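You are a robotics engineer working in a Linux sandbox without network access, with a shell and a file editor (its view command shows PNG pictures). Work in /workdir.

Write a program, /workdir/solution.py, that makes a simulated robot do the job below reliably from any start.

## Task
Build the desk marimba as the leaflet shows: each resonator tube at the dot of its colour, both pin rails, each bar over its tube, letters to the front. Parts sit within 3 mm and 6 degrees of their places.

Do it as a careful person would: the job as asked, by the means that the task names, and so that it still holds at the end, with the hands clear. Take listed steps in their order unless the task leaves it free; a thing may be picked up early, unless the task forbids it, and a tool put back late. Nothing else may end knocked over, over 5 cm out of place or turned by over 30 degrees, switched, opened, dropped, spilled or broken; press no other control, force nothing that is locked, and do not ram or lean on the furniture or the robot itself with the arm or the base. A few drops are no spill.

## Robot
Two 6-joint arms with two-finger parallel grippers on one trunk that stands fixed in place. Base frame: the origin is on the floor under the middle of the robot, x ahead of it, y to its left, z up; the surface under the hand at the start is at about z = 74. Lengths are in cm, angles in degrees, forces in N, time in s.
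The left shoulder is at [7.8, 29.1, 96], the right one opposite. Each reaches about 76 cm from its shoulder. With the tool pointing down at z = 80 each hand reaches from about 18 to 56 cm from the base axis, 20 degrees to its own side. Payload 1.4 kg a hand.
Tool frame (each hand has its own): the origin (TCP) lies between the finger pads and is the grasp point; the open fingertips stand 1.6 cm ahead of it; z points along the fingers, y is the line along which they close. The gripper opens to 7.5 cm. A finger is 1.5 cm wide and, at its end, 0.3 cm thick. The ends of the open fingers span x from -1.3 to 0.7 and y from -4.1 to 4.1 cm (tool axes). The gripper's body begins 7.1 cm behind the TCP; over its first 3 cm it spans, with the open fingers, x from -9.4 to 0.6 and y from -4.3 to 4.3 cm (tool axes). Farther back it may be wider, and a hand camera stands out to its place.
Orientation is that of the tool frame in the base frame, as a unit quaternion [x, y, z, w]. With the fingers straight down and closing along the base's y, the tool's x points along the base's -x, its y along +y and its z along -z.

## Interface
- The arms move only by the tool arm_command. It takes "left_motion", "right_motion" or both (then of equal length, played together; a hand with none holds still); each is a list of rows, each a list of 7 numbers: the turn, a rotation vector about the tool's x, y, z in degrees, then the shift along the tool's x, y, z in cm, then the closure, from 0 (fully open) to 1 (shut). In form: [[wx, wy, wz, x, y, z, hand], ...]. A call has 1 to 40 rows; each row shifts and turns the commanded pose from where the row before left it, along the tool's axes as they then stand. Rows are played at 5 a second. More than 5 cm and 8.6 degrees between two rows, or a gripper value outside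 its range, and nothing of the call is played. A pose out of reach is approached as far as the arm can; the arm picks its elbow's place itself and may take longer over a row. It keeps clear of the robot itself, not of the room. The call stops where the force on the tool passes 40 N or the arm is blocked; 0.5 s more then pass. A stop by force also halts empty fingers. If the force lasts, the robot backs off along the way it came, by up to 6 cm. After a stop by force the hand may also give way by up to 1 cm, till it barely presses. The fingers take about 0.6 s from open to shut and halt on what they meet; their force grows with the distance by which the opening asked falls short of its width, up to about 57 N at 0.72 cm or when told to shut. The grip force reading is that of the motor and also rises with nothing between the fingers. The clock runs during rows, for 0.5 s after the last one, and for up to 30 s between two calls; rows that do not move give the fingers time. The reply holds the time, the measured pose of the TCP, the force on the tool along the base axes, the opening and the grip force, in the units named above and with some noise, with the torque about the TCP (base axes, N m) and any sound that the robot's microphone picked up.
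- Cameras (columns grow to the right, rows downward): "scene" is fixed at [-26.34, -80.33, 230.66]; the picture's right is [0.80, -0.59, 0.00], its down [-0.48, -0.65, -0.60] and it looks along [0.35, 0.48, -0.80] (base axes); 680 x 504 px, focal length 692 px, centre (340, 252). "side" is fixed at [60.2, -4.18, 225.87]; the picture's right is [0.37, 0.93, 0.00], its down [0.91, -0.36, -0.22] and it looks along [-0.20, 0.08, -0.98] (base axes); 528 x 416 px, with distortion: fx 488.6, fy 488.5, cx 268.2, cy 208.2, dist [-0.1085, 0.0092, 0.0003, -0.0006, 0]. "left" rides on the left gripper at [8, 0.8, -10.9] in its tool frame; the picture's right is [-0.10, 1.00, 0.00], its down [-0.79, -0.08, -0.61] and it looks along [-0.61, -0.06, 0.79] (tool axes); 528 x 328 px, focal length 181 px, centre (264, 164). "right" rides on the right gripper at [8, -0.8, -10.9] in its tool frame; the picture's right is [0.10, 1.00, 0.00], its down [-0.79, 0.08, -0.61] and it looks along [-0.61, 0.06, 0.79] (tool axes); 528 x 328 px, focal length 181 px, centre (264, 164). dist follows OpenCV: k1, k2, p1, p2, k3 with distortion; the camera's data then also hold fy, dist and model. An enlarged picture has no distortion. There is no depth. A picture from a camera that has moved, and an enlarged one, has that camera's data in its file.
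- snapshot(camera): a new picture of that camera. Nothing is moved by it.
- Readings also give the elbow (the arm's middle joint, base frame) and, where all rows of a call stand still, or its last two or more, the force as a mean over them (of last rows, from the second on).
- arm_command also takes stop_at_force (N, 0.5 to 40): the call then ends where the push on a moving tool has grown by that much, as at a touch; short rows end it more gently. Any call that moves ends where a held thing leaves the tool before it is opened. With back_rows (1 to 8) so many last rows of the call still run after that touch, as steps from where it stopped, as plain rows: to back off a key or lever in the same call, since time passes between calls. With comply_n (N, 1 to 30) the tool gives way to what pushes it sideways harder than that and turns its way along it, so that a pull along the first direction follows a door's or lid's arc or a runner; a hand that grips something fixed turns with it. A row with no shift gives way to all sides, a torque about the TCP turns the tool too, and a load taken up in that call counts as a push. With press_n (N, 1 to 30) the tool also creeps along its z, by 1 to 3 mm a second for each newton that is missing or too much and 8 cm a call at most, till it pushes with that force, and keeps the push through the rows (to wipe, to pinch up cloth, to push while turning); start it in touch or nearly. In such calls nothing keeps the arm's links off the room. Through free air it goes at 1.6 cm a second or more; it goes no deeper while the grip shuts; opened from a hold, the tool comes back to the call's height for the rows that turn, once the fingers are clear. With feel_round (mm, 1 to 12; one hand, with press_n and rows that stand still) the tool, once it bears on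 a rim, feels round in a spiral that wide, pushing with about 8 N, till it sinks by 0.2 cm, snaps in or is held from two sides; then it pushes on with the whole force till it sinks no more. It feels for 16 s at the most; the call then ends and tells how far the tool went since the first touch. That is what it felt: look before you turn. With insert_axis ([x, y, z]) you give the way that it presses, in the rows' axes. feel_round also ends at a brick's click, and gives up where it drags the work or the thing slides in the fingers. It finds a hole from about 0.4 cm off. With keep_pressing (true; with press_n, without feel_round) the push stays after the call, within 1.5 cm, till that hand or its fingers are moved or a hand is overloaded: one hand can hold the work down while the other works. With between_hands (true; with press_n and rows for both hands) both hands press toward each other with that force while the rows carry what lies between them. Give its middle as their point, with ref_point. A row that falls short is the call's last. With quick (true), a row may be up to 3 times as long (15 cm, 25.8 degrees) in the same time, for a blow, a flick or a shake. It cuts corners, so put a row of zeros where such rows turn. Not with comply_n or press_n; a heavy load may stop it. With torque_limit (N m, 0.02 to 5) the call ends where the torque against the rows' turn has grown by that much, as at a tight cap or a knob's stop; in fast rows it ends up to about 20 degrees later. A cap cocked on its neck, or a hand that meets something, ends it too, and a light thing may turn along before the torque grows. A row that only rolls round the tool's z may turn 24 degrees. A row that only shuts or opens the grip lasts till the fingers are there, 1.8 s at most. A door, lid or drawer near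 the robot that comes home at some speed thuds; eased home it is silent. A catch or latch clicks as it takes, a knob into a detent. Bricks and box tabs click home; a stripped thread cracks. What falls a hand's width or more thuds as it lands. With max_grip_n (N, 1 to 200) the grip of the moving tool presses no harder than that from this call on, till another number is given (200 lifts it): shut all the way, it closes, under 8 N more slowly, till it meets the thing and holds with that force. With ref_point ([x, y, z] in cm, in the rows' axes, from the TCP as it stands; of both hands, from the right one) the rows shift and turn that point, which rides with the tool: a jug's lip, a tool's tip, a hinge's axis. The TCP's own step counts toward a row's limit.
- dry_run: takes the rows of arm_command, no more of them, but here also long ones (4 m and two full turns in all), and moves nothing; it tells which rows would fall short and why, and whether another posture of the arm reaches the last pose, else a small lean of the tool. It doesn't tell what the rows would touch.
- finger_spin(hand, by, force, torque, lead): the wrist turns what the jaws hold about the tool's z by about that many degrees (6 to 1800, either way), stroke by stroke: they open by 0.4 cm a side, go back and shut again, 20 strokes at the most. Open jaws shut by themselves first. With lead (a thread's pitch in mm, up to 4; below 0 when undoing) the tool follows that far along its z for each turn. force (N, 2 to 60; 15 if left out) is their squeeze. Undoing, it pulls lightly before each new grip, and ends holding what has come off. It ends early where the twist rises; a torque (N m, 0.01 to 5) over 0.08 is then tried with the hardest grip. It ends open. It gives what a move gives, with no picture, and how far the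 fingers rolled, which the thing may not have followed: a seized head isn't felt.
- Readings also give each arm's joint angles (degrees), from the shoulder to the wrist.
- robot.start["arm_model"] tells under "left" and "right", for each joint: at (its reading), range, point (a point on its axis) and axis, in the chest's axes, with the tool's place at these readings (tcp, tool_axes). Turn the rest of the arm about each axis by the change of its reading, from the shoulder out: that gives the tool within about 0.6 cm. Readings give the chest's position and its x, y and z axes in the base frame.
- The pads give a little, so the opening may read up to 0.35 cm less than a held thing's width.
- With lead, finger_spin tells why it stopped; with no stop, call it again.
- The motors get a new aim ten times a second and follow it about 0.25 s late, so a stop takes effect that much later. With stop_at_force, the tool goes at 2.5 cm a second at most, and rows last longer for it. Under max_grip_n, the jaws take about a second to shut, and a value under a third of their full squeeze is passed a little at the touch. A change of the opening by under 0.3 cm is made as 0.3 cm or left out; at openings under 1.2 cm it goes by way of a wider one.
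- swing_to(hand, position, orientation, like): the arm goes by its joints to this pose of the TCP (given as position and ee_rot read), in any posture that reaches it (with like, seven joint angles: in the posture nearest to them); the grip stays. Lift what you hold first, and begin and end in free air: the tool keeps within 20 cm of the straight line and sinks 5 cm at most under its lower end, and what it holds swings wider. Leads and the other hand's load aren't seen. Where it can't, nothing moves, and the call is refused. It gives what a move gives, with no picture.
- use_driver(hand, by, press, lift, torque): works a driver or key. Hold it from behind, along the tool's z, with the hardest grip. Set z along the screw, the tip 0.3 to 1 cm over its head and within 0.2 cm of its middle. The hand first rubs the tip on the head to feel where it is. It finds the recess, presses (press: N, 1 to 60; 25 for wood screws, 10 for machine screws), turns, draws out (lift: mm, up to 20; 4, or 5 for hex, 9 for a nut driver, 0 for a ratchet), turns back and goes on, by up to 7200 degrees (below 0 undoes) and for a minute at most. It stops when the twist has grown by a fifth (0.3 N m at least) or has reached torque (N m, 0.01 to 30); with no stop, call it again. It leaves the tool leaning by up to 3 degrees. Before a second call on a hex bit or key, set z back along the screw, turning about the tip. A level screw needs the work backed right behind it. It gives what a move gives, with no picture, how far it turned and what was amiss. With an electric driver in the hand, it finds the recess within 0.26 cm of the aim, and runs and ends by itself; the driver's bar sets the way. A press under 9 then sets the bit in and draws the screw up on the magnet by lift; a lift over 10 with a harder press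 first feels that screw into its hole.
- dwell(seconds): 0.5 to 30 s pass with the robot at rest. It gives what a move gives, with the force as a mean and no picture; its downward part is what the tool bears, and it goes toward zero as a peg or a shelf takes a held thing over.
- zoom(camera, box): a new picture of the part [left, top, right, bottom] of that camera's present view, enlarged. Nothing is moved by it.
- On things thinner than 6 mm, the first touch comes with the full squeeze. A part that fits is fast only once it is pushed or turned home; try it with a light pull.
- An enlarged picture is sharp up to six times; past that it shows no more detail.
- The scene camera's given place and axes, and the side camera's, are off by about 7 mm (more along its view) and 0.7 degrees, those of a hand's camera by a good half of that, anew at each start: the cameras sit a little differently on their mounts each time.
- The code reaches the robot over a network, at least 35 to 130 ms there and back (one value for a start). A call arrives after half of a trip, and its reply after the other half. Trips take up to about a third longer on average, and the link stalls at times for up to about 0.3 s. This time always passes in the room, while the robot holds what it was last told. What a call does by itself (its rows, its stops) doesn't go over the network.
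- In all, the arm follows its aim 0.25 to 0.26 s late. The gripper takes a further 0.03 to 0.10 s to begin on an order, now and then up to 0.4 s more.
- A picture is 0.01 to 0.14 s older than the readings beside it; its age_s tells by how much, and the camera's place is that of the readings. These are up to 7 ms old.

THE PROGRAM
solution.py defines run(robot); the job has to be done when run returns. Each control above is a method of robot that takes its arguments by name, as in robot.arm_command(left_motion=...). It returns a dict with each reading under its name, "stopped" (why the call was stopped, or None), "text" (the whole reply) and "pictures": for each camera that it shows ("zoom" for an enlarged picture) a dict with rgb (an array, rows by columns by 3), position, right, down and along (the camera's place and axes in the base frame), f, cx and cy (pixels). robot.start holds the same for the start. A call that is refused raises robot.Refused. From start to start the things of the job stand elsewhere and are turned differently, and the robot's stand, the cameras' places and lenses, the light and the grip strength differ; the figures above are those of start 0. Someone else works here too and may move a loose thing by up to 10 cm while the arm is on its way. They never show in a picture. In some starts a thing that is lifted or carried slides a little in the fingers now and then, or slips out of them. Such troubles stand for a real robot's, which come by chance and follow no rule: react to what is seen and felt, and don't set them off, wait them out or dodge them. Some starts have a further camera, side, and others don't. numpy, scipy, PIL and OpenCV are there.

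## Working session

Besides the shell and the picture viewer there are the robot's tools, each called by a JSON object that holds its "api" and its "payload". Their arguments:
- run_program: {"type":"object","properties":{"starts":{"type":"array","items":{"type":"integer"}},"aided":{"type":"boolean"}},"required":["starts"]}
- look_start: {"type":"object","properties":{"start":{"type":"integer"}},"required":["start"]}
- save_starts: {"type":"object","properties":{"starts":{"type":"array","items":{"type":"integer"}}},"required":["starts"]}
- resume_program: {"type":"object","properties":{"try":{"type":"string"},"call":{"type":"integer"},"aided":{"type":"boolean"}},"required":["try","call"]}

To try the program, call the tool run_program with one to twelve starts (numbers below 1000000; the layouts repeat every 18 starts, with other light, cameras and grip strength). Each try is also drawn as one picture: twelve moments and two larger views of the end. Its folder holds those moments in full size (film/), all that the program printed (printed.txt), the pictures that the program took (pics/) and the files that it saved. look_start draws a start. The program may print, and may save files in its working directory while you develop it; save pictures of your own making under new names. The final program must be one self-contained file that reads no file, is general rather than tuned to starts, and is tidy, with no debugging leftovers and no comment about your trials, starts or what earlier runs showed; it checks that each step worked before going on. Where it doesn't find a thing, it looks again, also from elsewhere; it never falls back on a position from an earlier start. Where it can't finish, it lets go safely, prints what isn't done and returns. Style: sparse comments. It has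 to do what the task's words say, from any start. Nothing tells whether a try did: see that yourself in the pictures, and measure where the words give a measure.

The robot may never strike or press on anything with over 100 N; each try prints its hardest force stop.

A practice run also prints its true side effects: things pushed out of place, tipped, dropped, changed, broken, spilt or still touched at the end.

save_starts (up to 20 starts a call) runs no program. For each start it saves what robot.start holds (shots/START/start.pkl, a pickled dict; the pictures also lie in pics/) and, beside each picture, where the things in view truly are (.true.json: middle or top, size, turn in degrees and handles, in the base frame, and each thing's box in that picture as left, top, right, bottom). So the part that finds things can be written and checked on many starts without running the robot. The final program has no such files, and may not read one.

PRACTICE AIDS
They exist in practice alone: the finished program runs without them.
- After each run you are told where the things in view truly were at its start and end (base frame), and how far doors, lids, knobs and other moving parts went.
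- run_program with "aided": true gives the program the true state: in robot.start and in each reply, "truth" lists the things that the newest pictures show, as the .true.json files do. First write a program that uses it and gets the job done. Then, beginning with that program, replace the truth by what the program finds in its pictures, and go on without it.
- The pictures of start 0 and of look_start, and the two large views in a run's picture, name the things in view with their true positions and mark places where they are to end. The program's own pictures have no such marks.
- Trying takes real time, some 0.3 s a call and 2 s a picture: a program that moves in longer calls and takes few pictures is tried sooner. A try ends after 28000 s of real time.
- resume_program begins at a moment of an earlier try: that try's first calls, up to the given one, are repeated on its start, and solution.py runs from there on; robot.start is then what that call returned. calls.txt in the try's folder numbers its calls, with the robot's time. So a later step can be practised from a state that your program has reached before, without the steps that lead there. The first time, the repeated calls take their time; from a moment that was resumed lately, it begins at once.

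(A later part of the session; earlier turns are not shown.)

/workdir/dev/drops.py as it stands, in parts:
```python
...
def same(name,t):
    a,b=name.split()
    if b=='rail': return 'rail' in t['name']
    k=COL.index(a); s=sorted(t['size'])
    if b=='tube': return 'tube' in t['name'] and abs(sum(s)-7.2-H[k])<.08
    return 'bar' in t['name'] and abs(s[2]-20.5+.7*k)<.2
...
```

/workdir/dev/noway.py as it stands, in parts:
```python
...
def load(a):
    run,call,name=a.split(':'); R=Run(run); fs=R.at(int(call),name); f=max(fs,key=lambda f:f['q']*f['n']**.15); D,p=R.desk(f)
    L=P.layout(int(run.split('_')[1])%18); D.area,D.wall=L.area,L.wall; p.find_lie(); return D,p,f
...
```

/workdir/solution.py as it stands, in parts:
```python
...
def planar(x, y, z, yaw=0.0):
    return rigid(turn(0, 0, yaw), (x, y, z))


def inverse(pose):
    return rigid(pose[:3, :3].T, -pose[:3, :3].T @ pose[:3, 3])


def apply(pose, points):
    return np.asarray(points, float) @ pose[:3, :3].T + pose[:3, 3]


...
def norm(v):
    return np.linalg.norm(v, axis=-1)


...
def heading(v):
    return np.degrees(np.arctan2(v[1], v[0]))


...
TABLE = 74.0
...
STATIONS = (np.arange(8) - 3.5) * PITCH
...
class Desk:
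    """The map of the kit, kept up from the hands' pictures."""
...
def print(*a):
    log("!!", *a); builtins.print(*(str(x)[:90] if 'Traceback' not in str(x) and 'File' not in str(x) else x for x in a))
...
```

{"api": "run_program", "payload": {"starts": [18,19,21,22,24,25,26,27,28,29,30,34], "aided": true}}

```text
start 18: the program ran to its end; ended at 1338 s after 840 calls; force stops 0; side effects: none; picture: runs/018_start18/film.png
truly, at the start (base frame, cm): marimba frame middle [44.8, 10.1, 78.9], turned 86.0 degrees; resonator tube middle [17.8, 45.5, 77.7], turned -97.0 degrees; tone bar middle [39.0, -20.8, 74.7], turned -90.0 degrees; resonator tube middle [32.1, -14.3, 77.2], turned -78.0 degrees; tone bar middle [38.1, 40.0, 74.7], turned -89.0 degrees; resonator tube middle [23.5, 33.5, 76.8], turned -90.0 degrees; tone bar middle [42.7, 45.8, 74.7], turned -88.0 degrees; resonator tube middle [30.9, -30.7, 76.6], turned -103.0 degrees; tone bar middle [39.7, -38.0, 74.7], turned -97.0 degrees; resonator tube middle [21.6, 53.2, 76.3], turned -123.0 degrees; tone bar middle [45.3, -14.0, 74.7], turned -84.0 degrees; resonator tube middle [20.8, -16.0, 76.0], turned -78.0 degrees; tone bar middle [43.2, 55.6, 74.7], turned -77.0 degrees; resonator tube middle [25.9, 45.8, 75.7], turned -69.0 degrees; tone bar middle [35.2, 34.6, 74.7], turned -90.0 degrees; resonator tube middle [19.5, -24.7, 75.6], turned -95.0 degrees
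truly, at the end (base frame, cm): marimba frame middle [44.8, 10.1, 78.9], turned 86.0 degrees; resonator tube middle [43.9, -4.2, 79.1], turned 109.0 degrees; tone bar middle [43.9, -4.3, 84.4], turned 86.0 degrees; resonator tube middle [44.1, 0.0, 79.6], turned -44.0 degrees; tone bar middle [44.1, -0.2, 84.4], turned 86.0 degrees; resonator tube middle [44.3, 3.9, 80.0], turned 161.0 degrees; tone bar middle [44.4, 3.8, 84.4], turned 86.0 degrees; resonator tube middle [44.6, 8.2, 80.1], turned -11.0 degrees; tone bar middle [44.7, 7.9, 84.4], turned 86.0 degrees; resonator tube middle [45.0, 12.3, 80.5], turned 96.0 degrees; tone bar middle [45.0, 12.0, 84.4], turned 86.0 degrees; resonator tube middle [45.3, 16.2, 80.8], turned -51.0 degrees; tone bar middle [45.2, 16.1, 84.4], turned 86.0 degrees; resonator tube middle [45.5, 20.3, 81.0], turned -91.0 degrees; tone bar middle [45.6, 20.2, 84.4], turned 86.0 degrees; resonator tube middle [45.7, 24.4, 81.2], turned -19.0 degrees
rear rail: no way to take the rear rail to its place
The marimba is built.

start 19: the program ran to its end; ended at 958 s after 684 calls; force stops 0; side effects: none; picture: runs/018_start19/film.png
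truly, at the start (base frame, cm): marimba frame middle [47.0, 4.7, 78.9], turned -93.0 degrees; resonator tube middle [34.9, 47.9, 77.7], turned -92.0 degrees; tone bar middle [45.9, -26.4, 74.7], turned -86.0 degrees; resonator tube middle [22.9, -17.6, 77.2], turned -100.0 degrees; tone bar middle [46.2, 33.7, 74.7], turned -89.0 degrees; resonator tube middle [25.4, 28.5, 76.8], turned -107.0 degrees; tone bar middle [47.2, 41.1, 74.7], turned -90.0 degrees; resonator tube middle [23.8, -41.7, 76.6], turned -65.0 degrees; tone bar middle [44.8, -41.0, 74.7], turned -79.0 degrees; resonator tube middle [30.8, 40.6, 76.3], turned -75.0 degrees; tone bar middle [44.2, -18.5, 74.7], turned -95.0 degrees; resonator tube middle [31.2, -21.3, 76.0], turned -74.0 degrees; tone bar middle [48.3, 48.2, 74.7], turned -87.0 degrees; resonator tube middle [32.7, 28.0, 75.7], turned -100.0 degrees; tone bar middle [44.5, 28.5, 74.7], turned -90.0 degrees; resonator tube middle [26.8, -34.7, 75.6], turned -102.0 degrees
truly, at the end (base frame, cm): marimba frame middle [47.0, 4.7, 78.9], turned -93.0 degrees; resonator tube middle [47.5, 19.1, 79.1], turned -164.0 degrees; tone bar middle [47.5, 19.1, 84.4], turned -92.0 degrees; resonator tube middle [47.4, 15.0, 79.6], turned -93.0 degrees; tone bar middle [47.3, 15.1, 84.4], turned -93.0 degrees; resonator tube middle [47.1, 10.8, 80.0], turned 160.0 degrees; tone bar middle [47.2, 11.0, 84.4], turned -93.0 degrees; resonator tube middle [47.0, 6.7, 80.1], turned 91.0 degrees; tone bar middle [47.0, 6.9, 84.4], turned -93.0 degrees; resonator tube middle [46.9, 2.8, 80.5], turned -164.0 degrees; tone bar middle [46.9, 2.8, 84.4], turned -92.0 degrees; resonator tube middle [46.6, -1.5, 80.8], turned -48.0 degrees; tone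 bar middle [46.7, -1.3, 84.4], turned -93.0 degrees; resonator tube middle [46.5, -5.5, 81.0], turned -151.0 degrees; tone bar middle [46.4, -5.4, 84.4], turned -93.0 degrees; resonator tube middle [46.4, -9.6, 81.2], turned 26.0 degrees
red bar: the red bar is not where it was
The marimba is built.

start 21: the program ran to its end; ended at 946 s after 674 calls; force stops 0; side effects: none; picture: runs/018_start21/film.png
truly, at the start (base frame, cm): marimba frame middle [50.0, 16.1, 78.9], turned -88.0 degrees; resonator tube middle [22.8, 53.1, 77.7], turned -99.0 degrees; tone bar middle [43.5, -16.2, 74.7], turned -90.0 degrees; resonator tube middle [27.3, -15.2, 77.2], turned -88.0 degrees; tone bar middle [46.7, 45.2, 74.7], turned -92.0 degrees; resonator tube middle [29.1, 37.0, 76.8], turned -99.0 degrees; tone bar middle [44.4, 51.6, 74.7], turned -87.0 degrees; resonator tube middle [24.0, -32.0, 76.6], turned -92.0 degrees; tone bar middle [43.2, -29.0, 74.7], turned -100.0 degrees; resonator tube middle [38.4, 58.1, 76.3], turned -64.0 degrees; tone bar middle [50.0, -10.1, 74.7], turned -96.0 degrees; resonator tube middle [27.0, -8.4, 76.0], turned -98.0 degrees; tone bar middle [51.3, 58.6, 74.7], turned -98.0 degrees; resonator tube middle [25.1, 45.4, 75.7], turned -80.0 degrees; tone bar middle [44.5, 38.5, 74.7], turned -90.0 degrees; resonator tube middle [27.1, -23.7, 75.6], turned -77.0 degrees
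truly, at the end (base frame, cm): marimba frame middle [50.0, 16.1, 78.9], turned -88.0 degrees; resonator tube middle [49.4, 30.4, 79.1], turned 152.0 degrees; tone bar middle [49.6, 30.6, 84.4], turned -88.0 degrees; resonator tube middle [49.7, 26.5, 79.6], turned -69.0 degrees; tone bar middle [49.6, 26.5, 84.4], turned -88.0 degrees; resonator tube middle [49.7, 22.3, 80.0], turned -156.0 degrees; tone bar middle [49.8, 22.4, 84.4], turned -88.0 degrees; resonator tube middle [49.9, 18.2, 80.1], turned 0.0 degrees; tone bar middle [49.9, 18.3, 84.4], turned -88.0 degrees; resonator tube middle [50.0, 14.1, 80.5], turned -142.0 degrees; tone bar middle [50.2, 14.2, 84.4], turned -88.0 degrees; resonator tube middle [50.2, 9.9, 80.8], turned -81.0 degrees; tone bar middle [50.3, 10.0, 84.4], turned -89.0 degrees; resonator tube middle [50.4, 5.9, 81.0], turned 168.0 degrees; tone bar middle [50.5, 6.1, 84.4], turned -88.0 degrees; resonator tube middle [50.6, 1.8, 81.2], turned -92.0 degrees
red bar: the red bar slipped out
The marimba is built.

start 22: the program ran to its end; ended at 984 s after 689 calls; force stops 0; side effects: none; picture: runs/018_start22/film.png
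truly, at the start (base frame, cm): marimba frame middle [42.2, 9.0, 78.9], turned -82.0 degrees; resonator tube middle [22.9, 45.8, 77.7], turned -59.0 degrees; tone bar middle [43.2, -22.4, 74.7], turned -90.0 degrees; resonator tube middle [29.2, -20.8, 77.2], turned -97.0 degrees; tone bar middle [37.7, 39.2, 74.7], turned -86.0 degrees; resonator tube middle [18.1, 35.3, 76.8], turned -88.0 degrees; tone bar middle [41.2, 46.9, 74.7], turned -92.0 degrees; resonator tube middle [24.4, -35.5, 76.6], turned -111.0 degrees; tone bar middle [41.1, -36.2, 74.7], turned -117.0 degrees; resonator tube middle [22.8, 54.7, 76.3], turned -76.0 degrees; tone bar middle [45.0, -15.1, 74.7], turned -89.0 degrees; resonator tube middle [23.1, -14.8, 76.0], turned -99.0 degrees; tone bar middle [40.1, 55.9, 74.7], turned -97.0 degrees; resonator tube middle [23.9, 39.4, 75.7], turned -91.0 degrees; tone bar middle [35.3, 32.3, 74.7], turned -90.0 degrees; resonator tube middle [21.8, -28.5, 75.6], turned -102.0 degrees
truly, at the end (base frame, cm): marimba frame middle [42.0, 8.7, 78.9], turned -82.0 degrees; resonator tube middle [39.9, 22.9, 79.1], turned -159.0 degrees; tone bar middle [39.8, 23.0, 84.4], turned -82.0 degrees; resonator tube middle [40.6, 18.9, 79.6], turned -92.0 degrees; tone bar middle [40.5, 19.0, 84.4], turned -82.0 degrees; resonator tube middle [41.0, 14.7, 80.0], turned 167.0 degrees; tone bar middle [41.0, 15.0, 84.4], turned -82.0 degrees; resonator tube middle [41.6, 10.9, 80.1], turned 24.0 degrees; tone bar middle [41.6, 10.9, 84.4], turned -82.0 degrees; resonator tube middle [42.2, 6.7, 80.5], turned -171.0 degrees; tone bar middle [42.1, 6.8, 84.4], turned -82.0 degrees; resonator tube middle [42.8, 2.6, 80.8], turned -49.0 degrees; tone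 bar middle [42.8, 2.8, 84.4], turned -82.0 degrees; resonator tube middle [43.4, -1.3, 81.0], turned 139.0 degrees; tone bar middle [43.4, -1.3, 84.4], turned -82.0 degrees; resonator tube middle [44.0, -5.5, 81.2], turned 41.0 degrees
green tube: the green tube has shifted in the fingers
The marimba is built.

start 24: the program ran to its end; ended at 1111 s after 735 calls; force stops 0; side effects: none; picture: runs/018_start24/film.png
truly, at the start (base frame, cm): marimba frame middle [44.9, 4.6, 78.9], turned -112.0 degrees; resonator tube middle [23.4, 42.2, 77.7], turned -99.0 degrees; tone bar middle [42.4, -26.5, 74.7], turned -88.0 degrees; resonator tube middle [19.4, -24.8, 77.2], turned -99.0 degrees; tone bar middle [41.0, 34.1, 74.7], turned -89.0 degrees; resonator tube middle [22.7, 29.3, 76.8], turned -73.0 degrees; tone bar middle [40.7, 41.4, 74.7], turned -97.0 degrees; resonator tube middle [24.6, -39.0, 76.6], turned -92.0 degrees; tone bar middle [46.0, -39.5, 74.7], turned -104.0 degrees; resonator tube middle [24.0, 50.9, 76.3], turned -54.0 degrees; tone bar middle [37.9, -20.5, 74.7], turned -86.0 degrees; resonator tube middle [19.6, -19.1, 76.0], turned -104.0 degrees; tone bar middle [43.8, 52.0, 74.7], turned -96.0 degrees; resonator tube middle [17.8, 35.5, 75.7], turned -99.0 degrees; tone bar middle [40.8, 28.1, 74.7], turned -91.0 degrees; resonator tube middle [22.2, -33.0, 75.6], turned -86.0 degrees
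truly, at the end (base frame, cm): marimba frame middle [45.0, 4.7, 78.9], turned -112.0 degrees; resonator tube middle [50.3, 18.0, 79.1], turned 128.0 degrees; tone bar middle [50.4, 18.1, 84.4], turned -112.0 degrees; resonator tube middle [48.9, 14.2, 79.6], turned 49.0 degrees; tone bar middle [48.9, 14.3, 84.4], turned -112.0 degrees; resonator tube middle [47.4, 10.3, 80.0], turned -54.0 degrees; tone bar middle [47.3, 10.5, 84.4], turned -112.0 degrees; resonator tube middle [45.7, 6.5, 80.1], turned 41.0 degrees; tone bar middle [45.7, 6.7, 84.4], turned -112.0 degrees; resonator tube middle [44.1, 2.7, 80.5], turned -165.0 degrees; tone bar middle [44.3, 2.9, 84.4], turned -112.0 degrees; resonator tube middle [42.7, -0.9, 80.8], turned -173.0 degrees; tone bar middle [42.8, -0.9, 84.4], turned -112.0 degrees; resonator tube middle [41.1, -4.9, 81.0], turned -31.0 degrees; tone bar middle [41.2, -4.7, 84.4], turned -112.0 degrees; resonator tube middle [39.5, -8.7, 81.2], turned -56.0 degrees
The marimba is built.

start 25: the program ran to its end; ended at 1096 s after 716 calls; force stops 1, the hardest at 46 N; side effects: none; picture: runs/018_start25/film.png
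truly, at the start (base frame, cm): marimba frame middle [37.7, 1.0, 78.9], turned -90.0 degrees; resonator tube middle [23.0, 37.0, 77.7], turned -105.0 degrees; tone bar middle [47.7, -30.3, 74.7], turned -95.0 degrees; resonator tube middle [29.6, -30.0, 77.2], turned -83.0 degrees; tone bar middle [45.9, 28.9, 74.7], turned -91.0 degrees; resonator tube middle [22.2, 23.5, 76.8], turned -102.0 degrees; tone bar middle [38.8, 35.4, 74.7], turned -88.0 degrees; resonator tube middle [22.3, -44.4, 76.6], turned -77.0 degrees; tone bar middle [36.6, -44.2, 74.7], turned -99.0 degrees; resonator tube middle [19.3, 45.9, 76.3], turned -60.0 degrees; tone bar middle [36.7, -22.9, 74.7], turned -89.0 degrees; resonator tube middle [18.5, -24.2, 76.0], turned -95.0 degrees; tone bar middle [41.1, 46.4, 74.7], turned -122.0 degrees; resonator tube middle [24.6, 30.2, 75.7], turned -125.0 degrees; tone bar middle [38.6, 23.3, 74.7], turned -91.0 degrees; resonator tube middle [21.1, -38.1, 75.6], turned -65.0 degrees
truly, at the end (base frame, cm): marimba frame middle [37.7, 1.0, 78.9], turned -90.0 degrees; resonator tube middle [37.5, 15.4, 79.1], turned -145.0 degrees; tone bar middle [37.5, 15.4, 84.4], turned -90.0 degrees; resonator tube middle [37.7, 11.1, 79.6], turned -52.0 degrees; tone bar middle [37.5, 11.3, 84.4], turned -90.0 degrees; resonator tube middle [37.5, 7.2, 80.0], turned 176.0 degrees; tone bar middle [37.6, 7.2, 84.4], turned -90.0 degrees; resonator tube middle [37.7, 2.9, 80.1], turned 65.0 degrees; tone bar middle [37.6, 3.1, 84.4], turned -90.0 degrees; resonator tube middle [37.6, -1.0, 80.5], turned 162.0 degrees; tone bar middle [37.6, -1.0, 84.4], turned -90.0 degrees; resonator tube middle [37.8, -5.1, 80.8], turned -125.0 degrees; tone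 bar middle [37.7, -5.0, 84.4], turned -90.0 degrees; resonator tube middle [37.6, -9.2, 81.0], turned 103.0 degrees; tone bar middle [37.7, -9.1, 84.4], turned -90.0 degrees; resonator tube middle [37.9, -13.4, 81.2], turned -28.0 degrees
purple bar: the left arm was stopped: stopped in row 2 (left hand): the force on the tool 
The marimba is built.

start 26: the program ran to its end; ended at 1709 s after 1071 calls; force stops 0; side effects: none; picture: runs/018_start26/film.png
truly, at the start (base frame, cm): marimba frame middle [47.2, 15.8, 78.9], turned -98.0 degrees; resonator tube middle [34.9, 58.1, 77.7], turned -112.0 degrees; tone bar middle [45.6, -16.3, 74.7], turned -92.0 degrees; resonator tube middle [26.8, -15.7, 77.2], turned -102.0 degrees; tone bar middle [54.4, 43.7, 74.7], turned -89.0 degrees; resonator tube middle [25.2, 38.0, 76.8], turned -63.0 degrees; tone bar middle [46.4, 51.9, 74.7], turned -87.0 degrees; resonator tube middle [31.4, -32.7, 76.6], turned -68.0 degrees; tone bar middle [48.3, -28.0, 74.7], turned -87.0 degrees; resonator tube middle [27.8, 56.5, 76.3], turned -81.0 degrees; tone bar middle [47.8, -8.3, 74.7], turned -100.0 degrees; resonator tube middle [22.6, -7.4, 76.0], turned -91.0 degrees; tone bar middle [47.7, 59.5, 74.7], turned -103.0 degrees; resonator tube middle [32.4, 47.6, 75.7], turned -56.0 degrees; tone bar middle [44.5, 38.5, 74.7], turned -90.0 degrees; resonator tube middle [24.1, -24.6, 75.6], turned -74.0 degrees
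truly, at the end (base frame, cm): marimba frame middle [47.2, 15.8, 78.9], turned -98.0 degrees; resonator tube middle [49.3, 30.1, 79.1], turned -79.0 degrees; tone bar middle [49.2, 30.2, 84.4], turned -98.0 degrees; resonator tube middle [48.6, 26.1, 79.6], turned -91.0 degrees; tone bar middle [48.6, 26.1, 84.4], turned -98.0 degrees; resonator tube middle [48.0, 22.0, 80.0], turned -175.0 degrees; tone bar middle [48.1, 22.1, 84.4], turned -98.0 degrees; resonator tube middle [47.4, 17.8, 80.1], turned -39.0 degrees; tone bar middle [47.5, 18.0, 84.4], turned -98.0 degrees; resonator tube middle [46.8, 13.9, 80.5], turned -177.0 degrees; tone bar middle [46.9, 13.9, 84.4], turned -98.0 degrees; resonator tube middle [46.4, 9.8, 80.8], turned -144.0 degrees; tone bar middle [46.5, 9.8, 84.4], turned -99.0 degrees; resonator tube middle [45.6, 5.7, 81.0], turned -141.0 degrees; tone bar middle [45.9, 5.8, 84.4], turned -98.0 degrees; resonator tube middle [45.2, 1.6, 81.2], turned 163.0 degrees
The marimba is built.

start 27: the program ran to its end; ended at 1020 s after 699 calls; force stops 0; side effects: none; picture: runs/018_start27/film.png
truly, at the start (base frame, cm): marimba frame middle [47.8, -1.9, 78.9], turned -91.0 degrees; resonator tube middle [23.8, 36.2, 77.7], turned -101.0 degrees; tone bar middle [45.5, -30.1, 74.7], turned -91.0 degrees; resonator tube middle [23.1, -33.2, 77.2], turned -82.0 degrees; tone bar middle [52.2, 29.7, 74.7], turned -83.0 degrees; resonator tube middle [30.3, 23.7, 76.8], turned -91.0 degrees; tone bar middle [44.2, 36.5, 74.7], turned -89.0 degrees; resonator tube middle [38.9, -45.2, 76.6], turned -97.0 degrees; tone bar middle [55.1, -47.3, 74.7], turned -113.0 degrees; resonator tube middle [30.1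, 35.6, 76.3], turned -113.0 degrees; tone bar middle [45.6, -24.4, 74.7], turned -87.0 degrees; resonator tube middle [32.0, -22.2, 76.0], turned -86.0 degrees; tone bar middle [44.8, 45.6, 74.7], turned -76.0 degrees; resonator tube middle [23.0, 25.4, 75.7], turned -96.0 degrees; tone bar middle [47.3, 22.0, 74.7], turned -84.0 degrees; resonator tube middle [24.8, -39.6, 75.6], turned -113.0 degrees
truly, at the end (base frame, cm): marimba frame middle [47.7, -1.8, 78.9], turned -91.0 degrees; resonator tube middle [48.2, 12.5, 79.1], turned -144.0 degrees; tone bar middle [48.1, 12.6, 84.4], turned -91.0 degrees; resonator tube middle [48.1, 8.5, 79.6], turned -73.0 degrees; tone bar middle [48.0, 8.5, 84.4], turned -91.0 degrees; resonator tube middle [47.8, 4.4, 80.0], turned -112.0 degrees; tone bar middle [47.9, 4.4, 84.4], turned -91.0 degrees; resonator tube middle [47.9, 0.2, 80.1], turned 3.0 degrees; tone bar middle [47.7, 0.3, 84.4], turned -91.0 degrees; resonator tube middle [47.6, -3.8, 80.5], turned 133.0 degrees; tone bar middle [47.6, -3.7, 84.4], turned -91.0 degrees; resonator tube middle [47.7, -8.1, 80.8], turned -28.0 degrees; tone bar middle [47.7, -7.8, 84.4], turned -91.0 degrees; resonator tube middle [47.5, -12.1, 81.0], turned -62.0 degrees; tone bar middle [47.5, -11.9, 84.4], turned -91.0 degrees; resonator tube middle [47.4, -16.3, 81.2], turned 35.0 degrees
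The marimba is built.

start 28: the program ran to its end; ended at 947 s after 670 calls; force stops 0; side effects: none; picture: runs/018_start28/film.png
truly, at the start (base frame, cm): marimba frame middle [48.6, -0.5, 78.9], turned -84.0 degrees; resonator tube middle [34.5, 33.7, 77.7], turned -95.0 degrees; tone bar middle [42.7, -31.3, 74.7], turned -94.0 degrees; resonator tube middle [22.8, -24.1, 77.2], turned -84.0 degrees; tone bar middle [48.6, 30.0, 74.7], turned -91.0 degrees; resonator tube middle [34.0, 25.5, 76.8], turned -94.0 degrees; tone bar middle [49.2, 36.3, 74.7], turned -89.0 degrees; resonator tube middle [27.9, -48.1, 76.6], turned -124.0 degrees; tone bar middle [48.1, -44.1, 74.7], turned -79.0 degrees; resonator tube middle [24.8, 42.1, 76.3], turned -126.0 degrees; tone bar middle [42.6, -23.3, 74.7], turned -89.0 degrees; resonator tube middle [28.6, -24.7, 76.0], turned -102.0 degrees; tone bar middle [49.8, 46.4, 74.7], turned -80.0 degrees; resonator tube middle [28.0, 24.6, 75.7], turned -96.0 degrees; tone bar middle [50.4, 22.6, 74.7], turned -89.0 degrees; resonator tube middle [25.5, -38.1, 75.6], turned -53.0 degrees
truly, at the end (base frame, cm): marimba frame middle [48.6, -0.5, 78.9], turned -84.0 degrees; resonator tube middle [47.0, 13.9, 79.1], turned -146.0 degrees; tone bar middle [47.0, 13.9, 84.4], turned -84.0 degrees; resonator tube middle [47.5, 9.8, 79.6], turned -114.0 degrees; tone bar middle [47.5, 9.9, 84.4], turned -84.0 degrees; resonator tube middle [48.0, 5.7, 80.0], turned -131.0 degrees; tone bar middle [47.9, 5.8, 84.4], turned -84.0 degrees; resonator tube middle [48.4, 1.6, 80.1], turned 4.0 degrees; tone bar middle [48.3, 1.6, 84.4], turned -83.0 degrees; resonator tube middle [48.8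, -2.5, 80.5], turned 90.0 degrees; tone bar middle [48.7, -2.4, 84.4], turned -84.0 degrees; resonator tube middle [49.3, -6.5, 80.8], turned -77.0 degrees; tone bar middle [49.3, -6.4, 84.4], turned -84.0 degrees; resonator tube middle [49.8, -10.7, 81.0], turned -80.0 degrees; tone bar middle [49.6, -10.5, 84.4], turned -84.0 degrees; resonator tube middle [50.1, -14.8, 81.2], turned 103.0 degrees
teal bar: the teal bar is not where it was
The marimba is built.

start 29: the program ran to its end; ended at 1401 s after 889 calls; force stops 0; side effects: none; picture: runs/018_start29/film.png
truly, at the start (base frame, cm): marimba frame middle [44.4, 0.7, 78.9], turned -102.0 degrees; resonator tube middle [19.6, 36.2, 77.7], turned -80.0 degrees; tone bar middle [41.1, -30.2, 74.7], turned -94.0 degrees; resonator tube middle [25.5, -31.4, 77.2], turned -77.0 degrees; tone bar middle [40.1, 30.5, 74.7], turned -88.0 degrees; resonator tube middle [27.6, 24.2, 76.8], turned -97.0 degrees; tone bar middle [37.5, 36.9, 74.7], turned -94.0 degrees; resonator tube middle [34.1, -47.4, 76.6], turned -86.0 degrees; tone bar middle [50.3, -45.4, 74.7], turned -84.0 degrees; resonator tube middle [26.5, 45.7, 76.3], turned -83.0 degrees; tone bar middle [42.5, -23.2, 74.7], turned -92.0 degrees; resonator tube middle [26.1, -23.5, 76.0], turned -101.0 degrees; tone bar middle [41.6, 47.6, 74.7], turned -105.0 degrees; resonator tube middle [19.6, 25.8, 75.7], turned -83.0 degrees; tone bar middle [40.0, 24.9, 74.7], turned -90.0 degrees; resonator tube middle [27.0, -39.9, 75.6], turned -74.0 degrees
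truly, at the end (base frame, cm): marimba frame middle [44.4, 0.7, 78.9], turned -102.0 degrees; resonator tube middle [47.6, 14.7, 79.1], turned 3.0 degrees; tone bar middle [47.4, 14.9, 84.4], turned -102.0 degrees; resonator tube middle [46.7, 10.8, 79.6], turned -98.0 degrees; tone bar middle [46.5, 10.9, 84.4], turned -102.0 degrees; resonator tube middle [45.7, 6.9, 80.0], turned -146.0 degrees; tone bar middle [45.8, 6.9, 84.4], turned -102.0 degrees; resonator tube middle [44.8, 2.7, 80.1], turned -9.0 degrees; tone bar middle [44.9, 2.9, 84.4], turned -102.0 degrees; resonator tube middle [43.9, -1.3, 80.5], turned 139.0 degrees; tone bar middle [44.0, -1.1, 84.4], turned -102.0 degrees; resonator tube middle [43.1, -5.3, 80.8], turned -45.0 degrees; tone bar middle [43.3, -5.1, 84.4], turned -102.0 degrees; resonator tube middle [42.1, -9.4, 81.0], turned 149.0 degrees; tone bar middle [42.4, -9.2, 84.4], turned -102.0 degrees; resonator tube middle [41.5, -13.3, 81.2], turned 41.0 degrees
purple tube: the place of the purple tube is out of reach
rear rail: the place of the rear rail is out of reach
rear rail: the rear rail slipped out
orange bar: the orange bar slipped out
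The marimba is built.

start 30: the program ran to its end; ended at 1705 s after 1127 calls; force stops 1, the hardest at 56 N; side effects: none; picture: runs/018_start30/film.png
truly, at the start (base frame, cm): marimba frame middle [47.9, -0.7, 78.9], turned -87.0 degrees; resonator tube middle [23.9, 36.3, 77.7], turned -86.0 degrees; tone bar middle [45.5, -31.1, 74.7], turned -85.0 degrees; resonator tube middle [23.0, -22.6, 77.2], turned -80.0 degrees; tone bar middle [44.3, 29.7, 74.7], turned -93.0 degrees; resonator tube middle [30.0, 22.8, 76.8], turned -70.0 degrees; tone bar middle [42.7, 35.8, 74.7], turned -91.0 degrees; resonator tube middle [33.4, -44.5, 76.6], turned -70.0 degrees; tone bar middle [47.6, -45.3, 74.7], turned -103.0 degrees; resonator tube middle [32.3, 42.2, 76.3], turned -79.0 degrees; tone bar middle [50.0, -23.3, 74.7], turned -89.0 degrees; resonator tube middle [35.4, -20.7, 76.0], turned -106.0 degrees; tone bar middle [45.9, 43.7, 74.7], turned -86.0 degrees; resonator tube middle [26.7, 29.5, 75.7], turned -114.0 degrees; tone bar middle [48.6, 23.8, 74.7], turned -93.0 degrees; resonator tube middle [30.4, -38.0, 75.6], turned -83.0 degrees
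truly, at the end (base frame, cm): marimba frame middle [47.8, -0.7, 78.9], turned -87.0 degrees; resonator tube middle [47.0, 13.6, 79.1], turned 166.0 degrees; tone bar middle [47.2, 13.7, 84.4], turned -87.0 degrees; resonator tube middle [47.3, 9.4, 79.6], turned -118.0 degrees; tone bar middle [47.4, 9.6, 84.4], turned -87.0 degrees; resonator tube middle [47.5, 5.3, 80.0], turned -64.0 degrees; tone bar middle [47.5, 5.5, 84.4], turned -87.0 degrees; resonator tube middle [47.7, 1.4, 80.1], turned -12.0 degrees; tone bar middle [47.8, 1.5, 84.4], turned -87.0 degrees; resonator tube middle [47.8, -2.7, 80.5], turned -157.0 degrees; tone bar middle [47.9, -2.8, 84.4], turned -87.0 degrees; resonator tube middle [48.1, -6.9, 80.8], turned -116.0 degrees; tone bar middle [48.1, -7.0, 84.4], turned -87.0 degrees; resonator tube middle [48.3, -10.9, 81.0], turned 122.0 degrees; tone bar middle [48.3, -10.9, 84.4], turned -87.0 degrees; resonator tube middle [48.5, -15.1, 81.2], turned 5.0 degrees
yellow bar: the yellow bar is not held as it should be
While letting go: the yellow bar slipped out
teal bar: the fingers missed the teal bar
teal bar: the fingers missed the teal bar
teal bar: the teal bar cannot be taken anywhere as it is held
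teal bar: the fingers missed the teal bar
teal bar: the teal bar cannot be taken anywhere as it is held
While letting go: the teal bar slipped out
teal bar: the right arm was stopped: stopped in row 4 (right hand): the force on the tool 
teal bar: the teal bar cannot be taken anywhere as it is held
While letting go: the teal bar slipped out
teal bar: the teal bar cannot be taken anywhere as it is held
teal bar: the teal bar cannot be taken anywhere as it is held
teal bar: the teal bar is not where it was
teal bar: the teal bar slipped out
teal bar: the right arm fell short
teal bar: the teal bar is not where it was
The marimba is built.

start 34: the program ran to its end; ended at 1106 s after 775 calls; force stops 0; side effects: none; picture: runs/018_start34/film.png
truly, at the start (base frame, cm): marimba frame middle [43.2, 16.1, 78.9], turned -84.0 degrees; resonator tube middle [27.1, 52.5, 77.7], turned -94.0 degrees; tone bar middle [46.0, -16.5, 74.7], turned -88.0 degrees; resonator tube middle [29.6, -7.8, 77.2], turned -74.0 degrees; tone bar middle [38.7, 44.2, 74.7], turned -88.0 degrees; resonator tube middle [20.1, 36.8, 76.8], turned -115.0 degrees; tone bar middle [44.7, 50.2, 74.7], turned -85.0 degrees; resonator tube middle [23.6, -29.8, 76.6], turned -71.0 degrees; tone bar middle [42.2, -31.6, 74.7], turned -97.0 degrees; resonator tube middle [22.5, 59.3, 76.3], turned -124.0 degrees; tone bar middle [44.8, -8.7, 74.7], turned -92.0 degrees; resonator tube middle [22.8, -9.8, 76.0], turned -66.0 degrees; tone bar middle [36.3, 62.6, 74.7], turned -107.0 degrees; resonator tube middle [23.1, 45.0, 75.7], turned -102.0 degrees; tone bar middle [39.5, 38.5, 74.7], turned -90.0 degrees; resonator tube middle [28.4, -20.9, 75.6], turned -100.0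 degrees
truly, at the end (base frame, cm): marimba frame middle [43.2, 16.1, 78.9], turned -84.0 degrees; resonator tube middle [41.6, 30.4, 79.1], turned 176.0 degrees; tone bar middle [41.7, 30.5, 84.4], turned -84.0 degrees; resonator tube middle [42.0, 26.3, 79.6], turned -55.0 degrees; tone bar middle [42.2, 26.3, 84.4], turned -84.0 degrees; resonator tube middle [42.6, 22.3, 80.0], turned -159.0 degrees; tone bar middle [42.5, 22.3, 84.4], turned -84.0 degrees; resonator tube middle [43.0, 18.2, 80.1], turned -117.0 degrees; tone bar middle [43.0, 18.3, 84.4], turned -84.0 degrees; resonator tube middle [43.4, 14.1, 80.5], turned 154.0 degrees; tone bar middle [43.4, 14.2, 84.4], turned -84.0 degrees; resonator tube middle [43.8, 10.0, 80.8], turned -52.0 degrees; tone bar middle [43.9, 10.1, 84.4], turned -84.0 degrees; resonator tube middle [44.2, 5.9, 81.0], turned 145.0 degrees; tone bar middle [44.3, 6.0, 84.4], turned -84.0 degrees; resonator tube middle [44.8, 1.7, 81.2], turned -116.0 degrees
green tube: the green tube slipped out
green tube: no way to take the green tube to its place
green bar: the green bar slipped out
purple bar: the purple bar slipped out
pink bar: the pink bar slipped out
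The marimba is built.
```

```bash
cd /workdir; cp -r src /tmp/src_018; cat > dev/final.py <<'E'
"""true offsets of the parts from their seats at the end of aided runs"""
import sys,pickle,glob; sys.path[:0]=['/workdir','/workdir/dev']
from solution import *
from drops import same
import builtins; print=builtins.print
D=Desk(); T=[];B=[];RL=[]
for d in sorted(glob.glob(f'/workdir/runs/{int(sys.argv[1]):03d}_start*')):
    st,rec=pickle.load(open(d+'/rec.pkl','rb')); last={}
    for _,_,r in rec:
        tr=r.get('truth') or []
        for t in tr:
            if 'frame' in t['name']: last['frame']=t
            for p in D.tubes+D.bars:
                if same(p.name,t): last[p.name]=t
        rl=[t for t in tr if 'rail' in t['name']]
        if len(rl)==2: last['rails']=rl
    P=np.array([last[p.name]['centre'] for p in D.tubes+D.bars]); a=heading(np.polyfit(np.r_[STATIONS,STATIONS],P,1)[0])
    F=inverse(planar(*last['frame']['centre'][:2],TABLE,a)); o=apply(F,P)-[apply(p.seat,(p.low+p.high)/2) for p in D.tubes+D.bars]
    T+=list(o[:8]); B+=list(o[8:]); rl=np.array(sorted(apply(F,[t['centre'] for t in last['rails']]).tolist(),key=lambda p:p[1]))
    print(d[-2:],'tube %.2f bar %.2f'%(norm(o[:8]).max(),norm(o[8:]).max()),'tilts',max(last[p.name]['tilt'] for p in D.tubes+D.bars),'rails',rl.ravel())
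for X in (T,B): X=np.array(X); print(X.mean(0),X.std(0),X.min(0),X.max(0))
E
python3 dev/final.py 18; grep -c BLOCKED runs/018*/log.txt | sed 's/.*start//;s/.log.txt//' | tr '\n' ' '; grep -h "leant\|struck\|out of reach" runs/018*/log.txt | wc -l;  grep "leant\|struck" runs/018*/log.txt | cut -c10-120
```

```text
18:1 19:1 21:0 22:2 24:5 25:1 26:3 27:0 28:0 29:2 30:1 34:2 5Traceback (most recent call last):
  File "/workdir/dev/final.py", line 17, in <module>
    P=np.array([last[p.name]['centre'] for p in D.tubes+D.bars]); a=heading(np.polyfit(np.r_[STATIONS,STATIONS],P,1)[0])
                ~~~~^^^^^^^^
KeyError: 'pink bar'
```

```bash
cd /workdir; dev/lg 18_26 0 2000 150 'plan|!!|sits.* -1 |BLOCK' | awk '{print}' | sed -n 1,60p | cut -c1-110
```

```text
51 plan red tube 0 left (35.1 58.0 81.6 y39 t10 r0) total .9 here .3 end .6
88 plan orange tube 0 left (25.7 -16.5 80.7 y-69 t20 r0) total 1.9 here .6 end 1.3
124 plan yellow tube 0 left (24.6 38.4 79.9 y60 t10 r0) total .9 here .4 end .5
160 plan green tube 0 right (32.1 -33.1 79.5 y-13 t20 r0) total 7.2 here .6 end inf
180 plan green tube 0 left (35.9 12.5 79.5 y-30 t10 r0) total .8 here .3 end .5
208 BLOCKED
226 plan teal tube 0 left (28.1 55.9 78.8 y43 t10 r0) total .8 here .3 end .5
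256 plan blue tube 0 left (23.0 -7.4 78.2 y-47 t-0 r0) total 1.3 here .4 end .8
290 plan purple tube 0 left (33.0 46.8 77.7 y33 t10 r0) total .7 here .3 end .4
318 plan pink tube 0 right (23.2 -24.3 77.5 y40 t-10 r0) total 5.6 here .9 end 4.7
344 BLOCKED
374 plan rear rail 0 left (29.9 14.2 77.9 y1 t10 r0) total 5.3 here .4 end 4.9
414 BLOCKED
440 plan front rail 0 left (22.5 15.2 77.9 y1 t-0 r0) total .9 here .5 end .4
492 plan red bar 0 right (45.8 -16.3 76.0 y-3 t10 r0) total 7.0 here .4 end inf
511 plan red bar 0 left (29.0 12.7 76.0 y60 t10 r0) total 1.2 here .9 end .3
541 plan orange bar 0 left (54.3 43.8 76.0 y1 t20 r0) total 4.4 here .6 end 3.9
568 plan yellow bar 0 left (46.5 52.1 76.0 y3 t10 r0) total 4.0 here .4 end 3.6
602 plan green bar 0 right (46.5 -28.5 76.0 y2 t10 r0) total 10.3 here .3 end inf
621 plan green bar 0 left (29.1 12.7 76.0 y59 t10 r0) total 4.5 here .9 end 3.6
648 plan teal bar 0 left (47.7 -7.5 75.9 y-10 t27 r0) total 10.5 here 6.3 end 4.2
674 plan blue bar 0 left (47.8 59.2 76.0 y-13 t20 r0) total 4.6 here .7 end 3.9
699 plan purple bar 0 left (38.7 37.4 76.0 y0 t20 r-8) total 42.7 here 29.3 end 13.5
724 plan pink bar 0 right (47.1 -21.6 75.9 y1 t27 r0) total 5.3 here .9 end 4.4
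744 plan pink bar 0 right (28.7 18.8 76.0 y61 t20 r0) total 4.6 here .6 end 4.0
763 plan pink bar 0 right (28.9 12.7 76.0 y60 t20 r0) total 4.6 here .6 end 4.0
781 plan pink bar 0 right (28.9 12.8 76.0 y60 t20 r-0) total 4.6 here .6 end 4.0
799 plan pink bar 0 right (28.8 12.6 76.0 y59 t20 r0) total 4.6 here .6 end 4.0
818 plan pink bar 0 right (28.9 12.7 76.0 y60 t20 r0) total 4.6 here .6 end 4.0
836 plan pink bar 0 right (28.7 12.5 76.0 y60 t20 r0) total 4.6 here .6 end 4.0
855 plan pink bar 0 right (28.6 12.5 76.0 y60 t20 r0) total 4.6 here .6 end 4.0
873 plan pink bar 0 right (28.9 12.7 76.0 y59 t20 r0) total 4.6 here .6 end 4.0
892 plan pink bar 0 right (28.7 12.4 76.0 y60 t20 r0) total 4.6 here .6 end 4.0
910 plan pink bar 0 right (28.7 12.7 76.0 y60 t20 r0) total 4.6 here .6 end 4.0
928 plan pink bar 0 right (28.9 12.7 76.0 y60 t20 r0) total 4.6 here .6 end 4.0
946 plan pink bar 0 right (28.8 12.5 76.0 y60 t20 r0) total 4.6 here .6 end 4.0
970 plan pink bar 0 right (28.7 12.6 76.0 y60 t20 r0) total 4.6 here .6 end 4.0
989 plan pink bar 0 right (28.7 12.7 76.0 y60 t20 r0) total 4.6 here .6 end 4.0
1008 plan pink bar 0 right (28.7 12.7 76.0 y60 t20 r0) total 4.6 here .6 end 4.0
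1036 plan pink bar 0 left (29.1 14.3 76.0 y62 t20 r0) total 5.1 here 1.2 end 3.9
1071 !! The marimba is built.
```

```bash
cd /workdir; dev/lg 18_26 763 800 170 'dest|grip|gap'; echo; dev/lg 18_26 699 724 190 'dest|pick|gap| at |offs'; echo; dev/lg 18_25 0 2000 190 | awk '/===== purple bar$/{p=1} p' | grep -v "observe\|missed" | head -42; python3 - <<'E'
import pickle
st,rec=pickle.load(open('runs/018_start18/rec.pkl','rb')); print([(t['name'],t['size']) for t in rec[-3][2]['truth']][-6:])
E
```

```text
771 gap 3.34 [-2. -2.6 2.7]
773 grip .99/141 [-.22 .42 1.53] [.38 .02 .02]
773 destination direct inf best 3.9
775 grip .99/113 [-.02 -.2 -.1] [.01 . -.01]
777 grip .99/116 [-. -.13 -.03] [. -.01 .01]
789 gap 3.34 [. -2.1 2.3]
791 grip .98/138 [-.18 .37 1.54] [.38 .09 .03]
791 destination direct inf best 3.9
793 grip .95/116 [-.02 -.19 -.07] [.01 . -.01]
795 grip .98/118 [-. -.1 -.03] [. -. .01]

701 pick 4.0 off [-.59 .68 -12.63] [.47 -.28 .99] change [.35 .85 -.25] [.16 .06 .43]
703 pick 1.7 off [.44 .26 -2.58] [-.04 -.2 -.63] change [.39 .95 -.29] [.02 .01 .04]
705 pick 1.7 off [.07 .03 .14] [-.41 -.44 -.41] change [.36 .88 -.26] [.05 .02 .14]
707 at [-.11 .06 -.19] [-1.9 .5 16.5]
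708 gap 3.38 [-3.4 -.3 13.3]
710 destination direct 10.1 best 3.9
715 offsets .90/637 [-.34 .14 1.19] [-.39 .14 1.12] [-.39 .27 .32] [-1.7 .3 -.1]
717 offsets .86/563 [-.09 -.03 .25] [-.07 -.03 .2] [-.35 .12 -.09] [. -1.4 .5]
719 offsets .89/560 [-.04 .05 -.84] [-.08 .05 -.85] [-.06 -.33 .26] [-.1 .2 .5]
721 offsets .88/482 [.05 .15 -2.38] [-. .15 -2.38] [-.03 -.25 .31] [.7 -.4 -.1]

617 ===== purple bar
617 plan purple bar 0 left (35.9 23.2 76.0 y-1 t20 r-0) total 10.8 here 6.1 end 4.7
618 travel left (35.9 23.2 89.9 y-1 t20 r-0) off [-.35 -.16 .17] [-14. 1. 122. 37. 4. -13.]
619 pick 4.0 off [.48 .17 -12.06] [.83 -.45 .92] change [-.12 .02 .04] [.06 -. .16]
619 plan purple bar 0 left (36.3 23.4 76.0 y-1 t10 r-8) total 16.7 here 7.0 end 9.7
620 travel left (36.3 23.4 90.1 y-1 t10 r-8) off [.32 .14 .17] [-7. 9. 113. 45. -7. -8.]
621 pick 4.0 off [-.24 -.13 -12.47] [.29 1.48 -.04] change [-.08 .01 .01] [.06 .04 .31]
623 pick 1.7 off [.28 -.07 -2.37] [-.37 -1.52 -.22] change [-.01 -.08 .01] [.03 .02 .16]
625 pick 1.7 off [-.07 .02 -.12] [-1.23 -.29 -.53] change [.07 -.16 .01] [.03 .02 .17]
627 TEXT stopped in row 2 (left hand): the force on the tool passed its limit at 46 N (the readings are from after the stop); the commanded pose is now the measured one
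627 !! purple bar: the left arm was stopped: stopped in row 2 (left hand): the force on the tool passed its limit at 46 N (the readings are from after the stop); the commanded pose is now th
628 travel left (36.1 22.9 90.2 y-2 t10 r-10) off [.09 .04 -.67] [-7. 10. 113. 45. -9. -8.]
629 travel left (30.0 22.0 94.0 y-80 t10 r0) off [.12 -.05 .09] [-21. -5. 117. 60. -9. 58.]
633 plan purple bar 0 left (41.1 22.9 76.0 y-0 t0 r-8) total 20.0 here 8.0 end inf
634 travel left (41.1 22.9 90.3 y-0 t0 r-8) off [-.1 -.25 .06] [-7. 28. 87. 62. -9. -6.]
635 pick 4.0 off [.37 .65 -12.55] [-.22 .32 -1.54] change [-.27 .4 -.06] [. -.01 -.09]
637 pick 1.7 off [.26 -.1 -2.53] [-.22 -1.14 .34] change [-.22 .42 -.06] [. -.04 -.31]
639 pick 1.7 off [-.08 -.11 -.1] [-.65 .5 .27] change [-.2 .23 -.03] [. -. -.]
640 at [.18 -.17 .01] [-.2 2.2 3.7]
641 gap 3.35 [.8 1.3 5.9]
643 grip .51/72 [-.32 -1.86 .26] [.04 -.01 .18]
643 destination direct inf best 3.7
644 travel left (38.3 30.2 90.1 y0 t0 r-6) off [-.21 -.27 .06] [3. 23. 96. 61. -7. 2.]
645 grip .96/87 [.6 -.43 .13] [.03 .01 -.11]
647 grip .98/87 [.24 -.49 .23] [.01 . -.04]
648 put (35.9 30.2 73.9 y-91 t-0 r-0) [-2.8 -.2 .5]
651 plan purple bar 0 left (35.4 30.3 75.9 y-0 t27 r0) total 5.4 here 1.0 end 4.4
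652 travel left (35.4 30.3 89.9 y-0 t27 r0) off [-.34 .05 .1] [1. -7. 132. 29. -1. 2.]
653 pick 4.0 off [.47 -.2 -12.17] [.18 -1.23 -.17] change [-.11 -.15 .06] [.22 . .44]
655 pick 1.7 off [-.11 .06 -2.6] [.6 .35 -.38] change [-.23 -.14 .12] [.24 . .48]
657 pick 1.7 off [-.05 -.15 -.04] [.53 -.16 .2] change [-.18 -.07 .09] [.15 . .29]
659 at [.18 .05 .13] [-4.7 2.3 14.9]
660 gap 3.35 [-3.3 .5 4.5]
662 grip 1.00/135 [-.11 .16 -.14] [.02 .17 -.]
662 destination direct 4.1 best 3.7
663 travel left (37.2 -9.3 91.0 y0 t27 r-1) off [-.1 -.16 .06] [-54. 42. 62. 57. 19. -51.]
667 grip .95/111 [-.04 .01 .] [. -. -.]
667 offsets .76/463 [.24 .21 1.36] [.15 .21 1.46] [.63 .02 .57] [1.3 -.8 -.5]
671 grip .92/115 [. .08 -.03] [. -.01 .01]
671 offsets .77/443 [-.08 .04 .39] [-.11 .04 .34] [-.31 -.06 .18] [. -.8 .]
673 grip .85/133 [.12 -. -.02] [.01 -. .02]
673 offsets .73/463 [.01 .08 -.57] [-.02 .08 -.59] [-.1 -.33 .19] [1. . .5]
[('tone bar', [3.4, 17.7, 1.5]), ('resonator tube', [3.6, 3.6, 4.0]), ('tone bar', [3.4, 17.0, 1.5]), ('resonator tube', [3.6, 3.6, 3.5]), ('tone bar', [3.4, 16.3, 1.5]), ('resonator tube', [3.6, 3.6, 3.3])]
```

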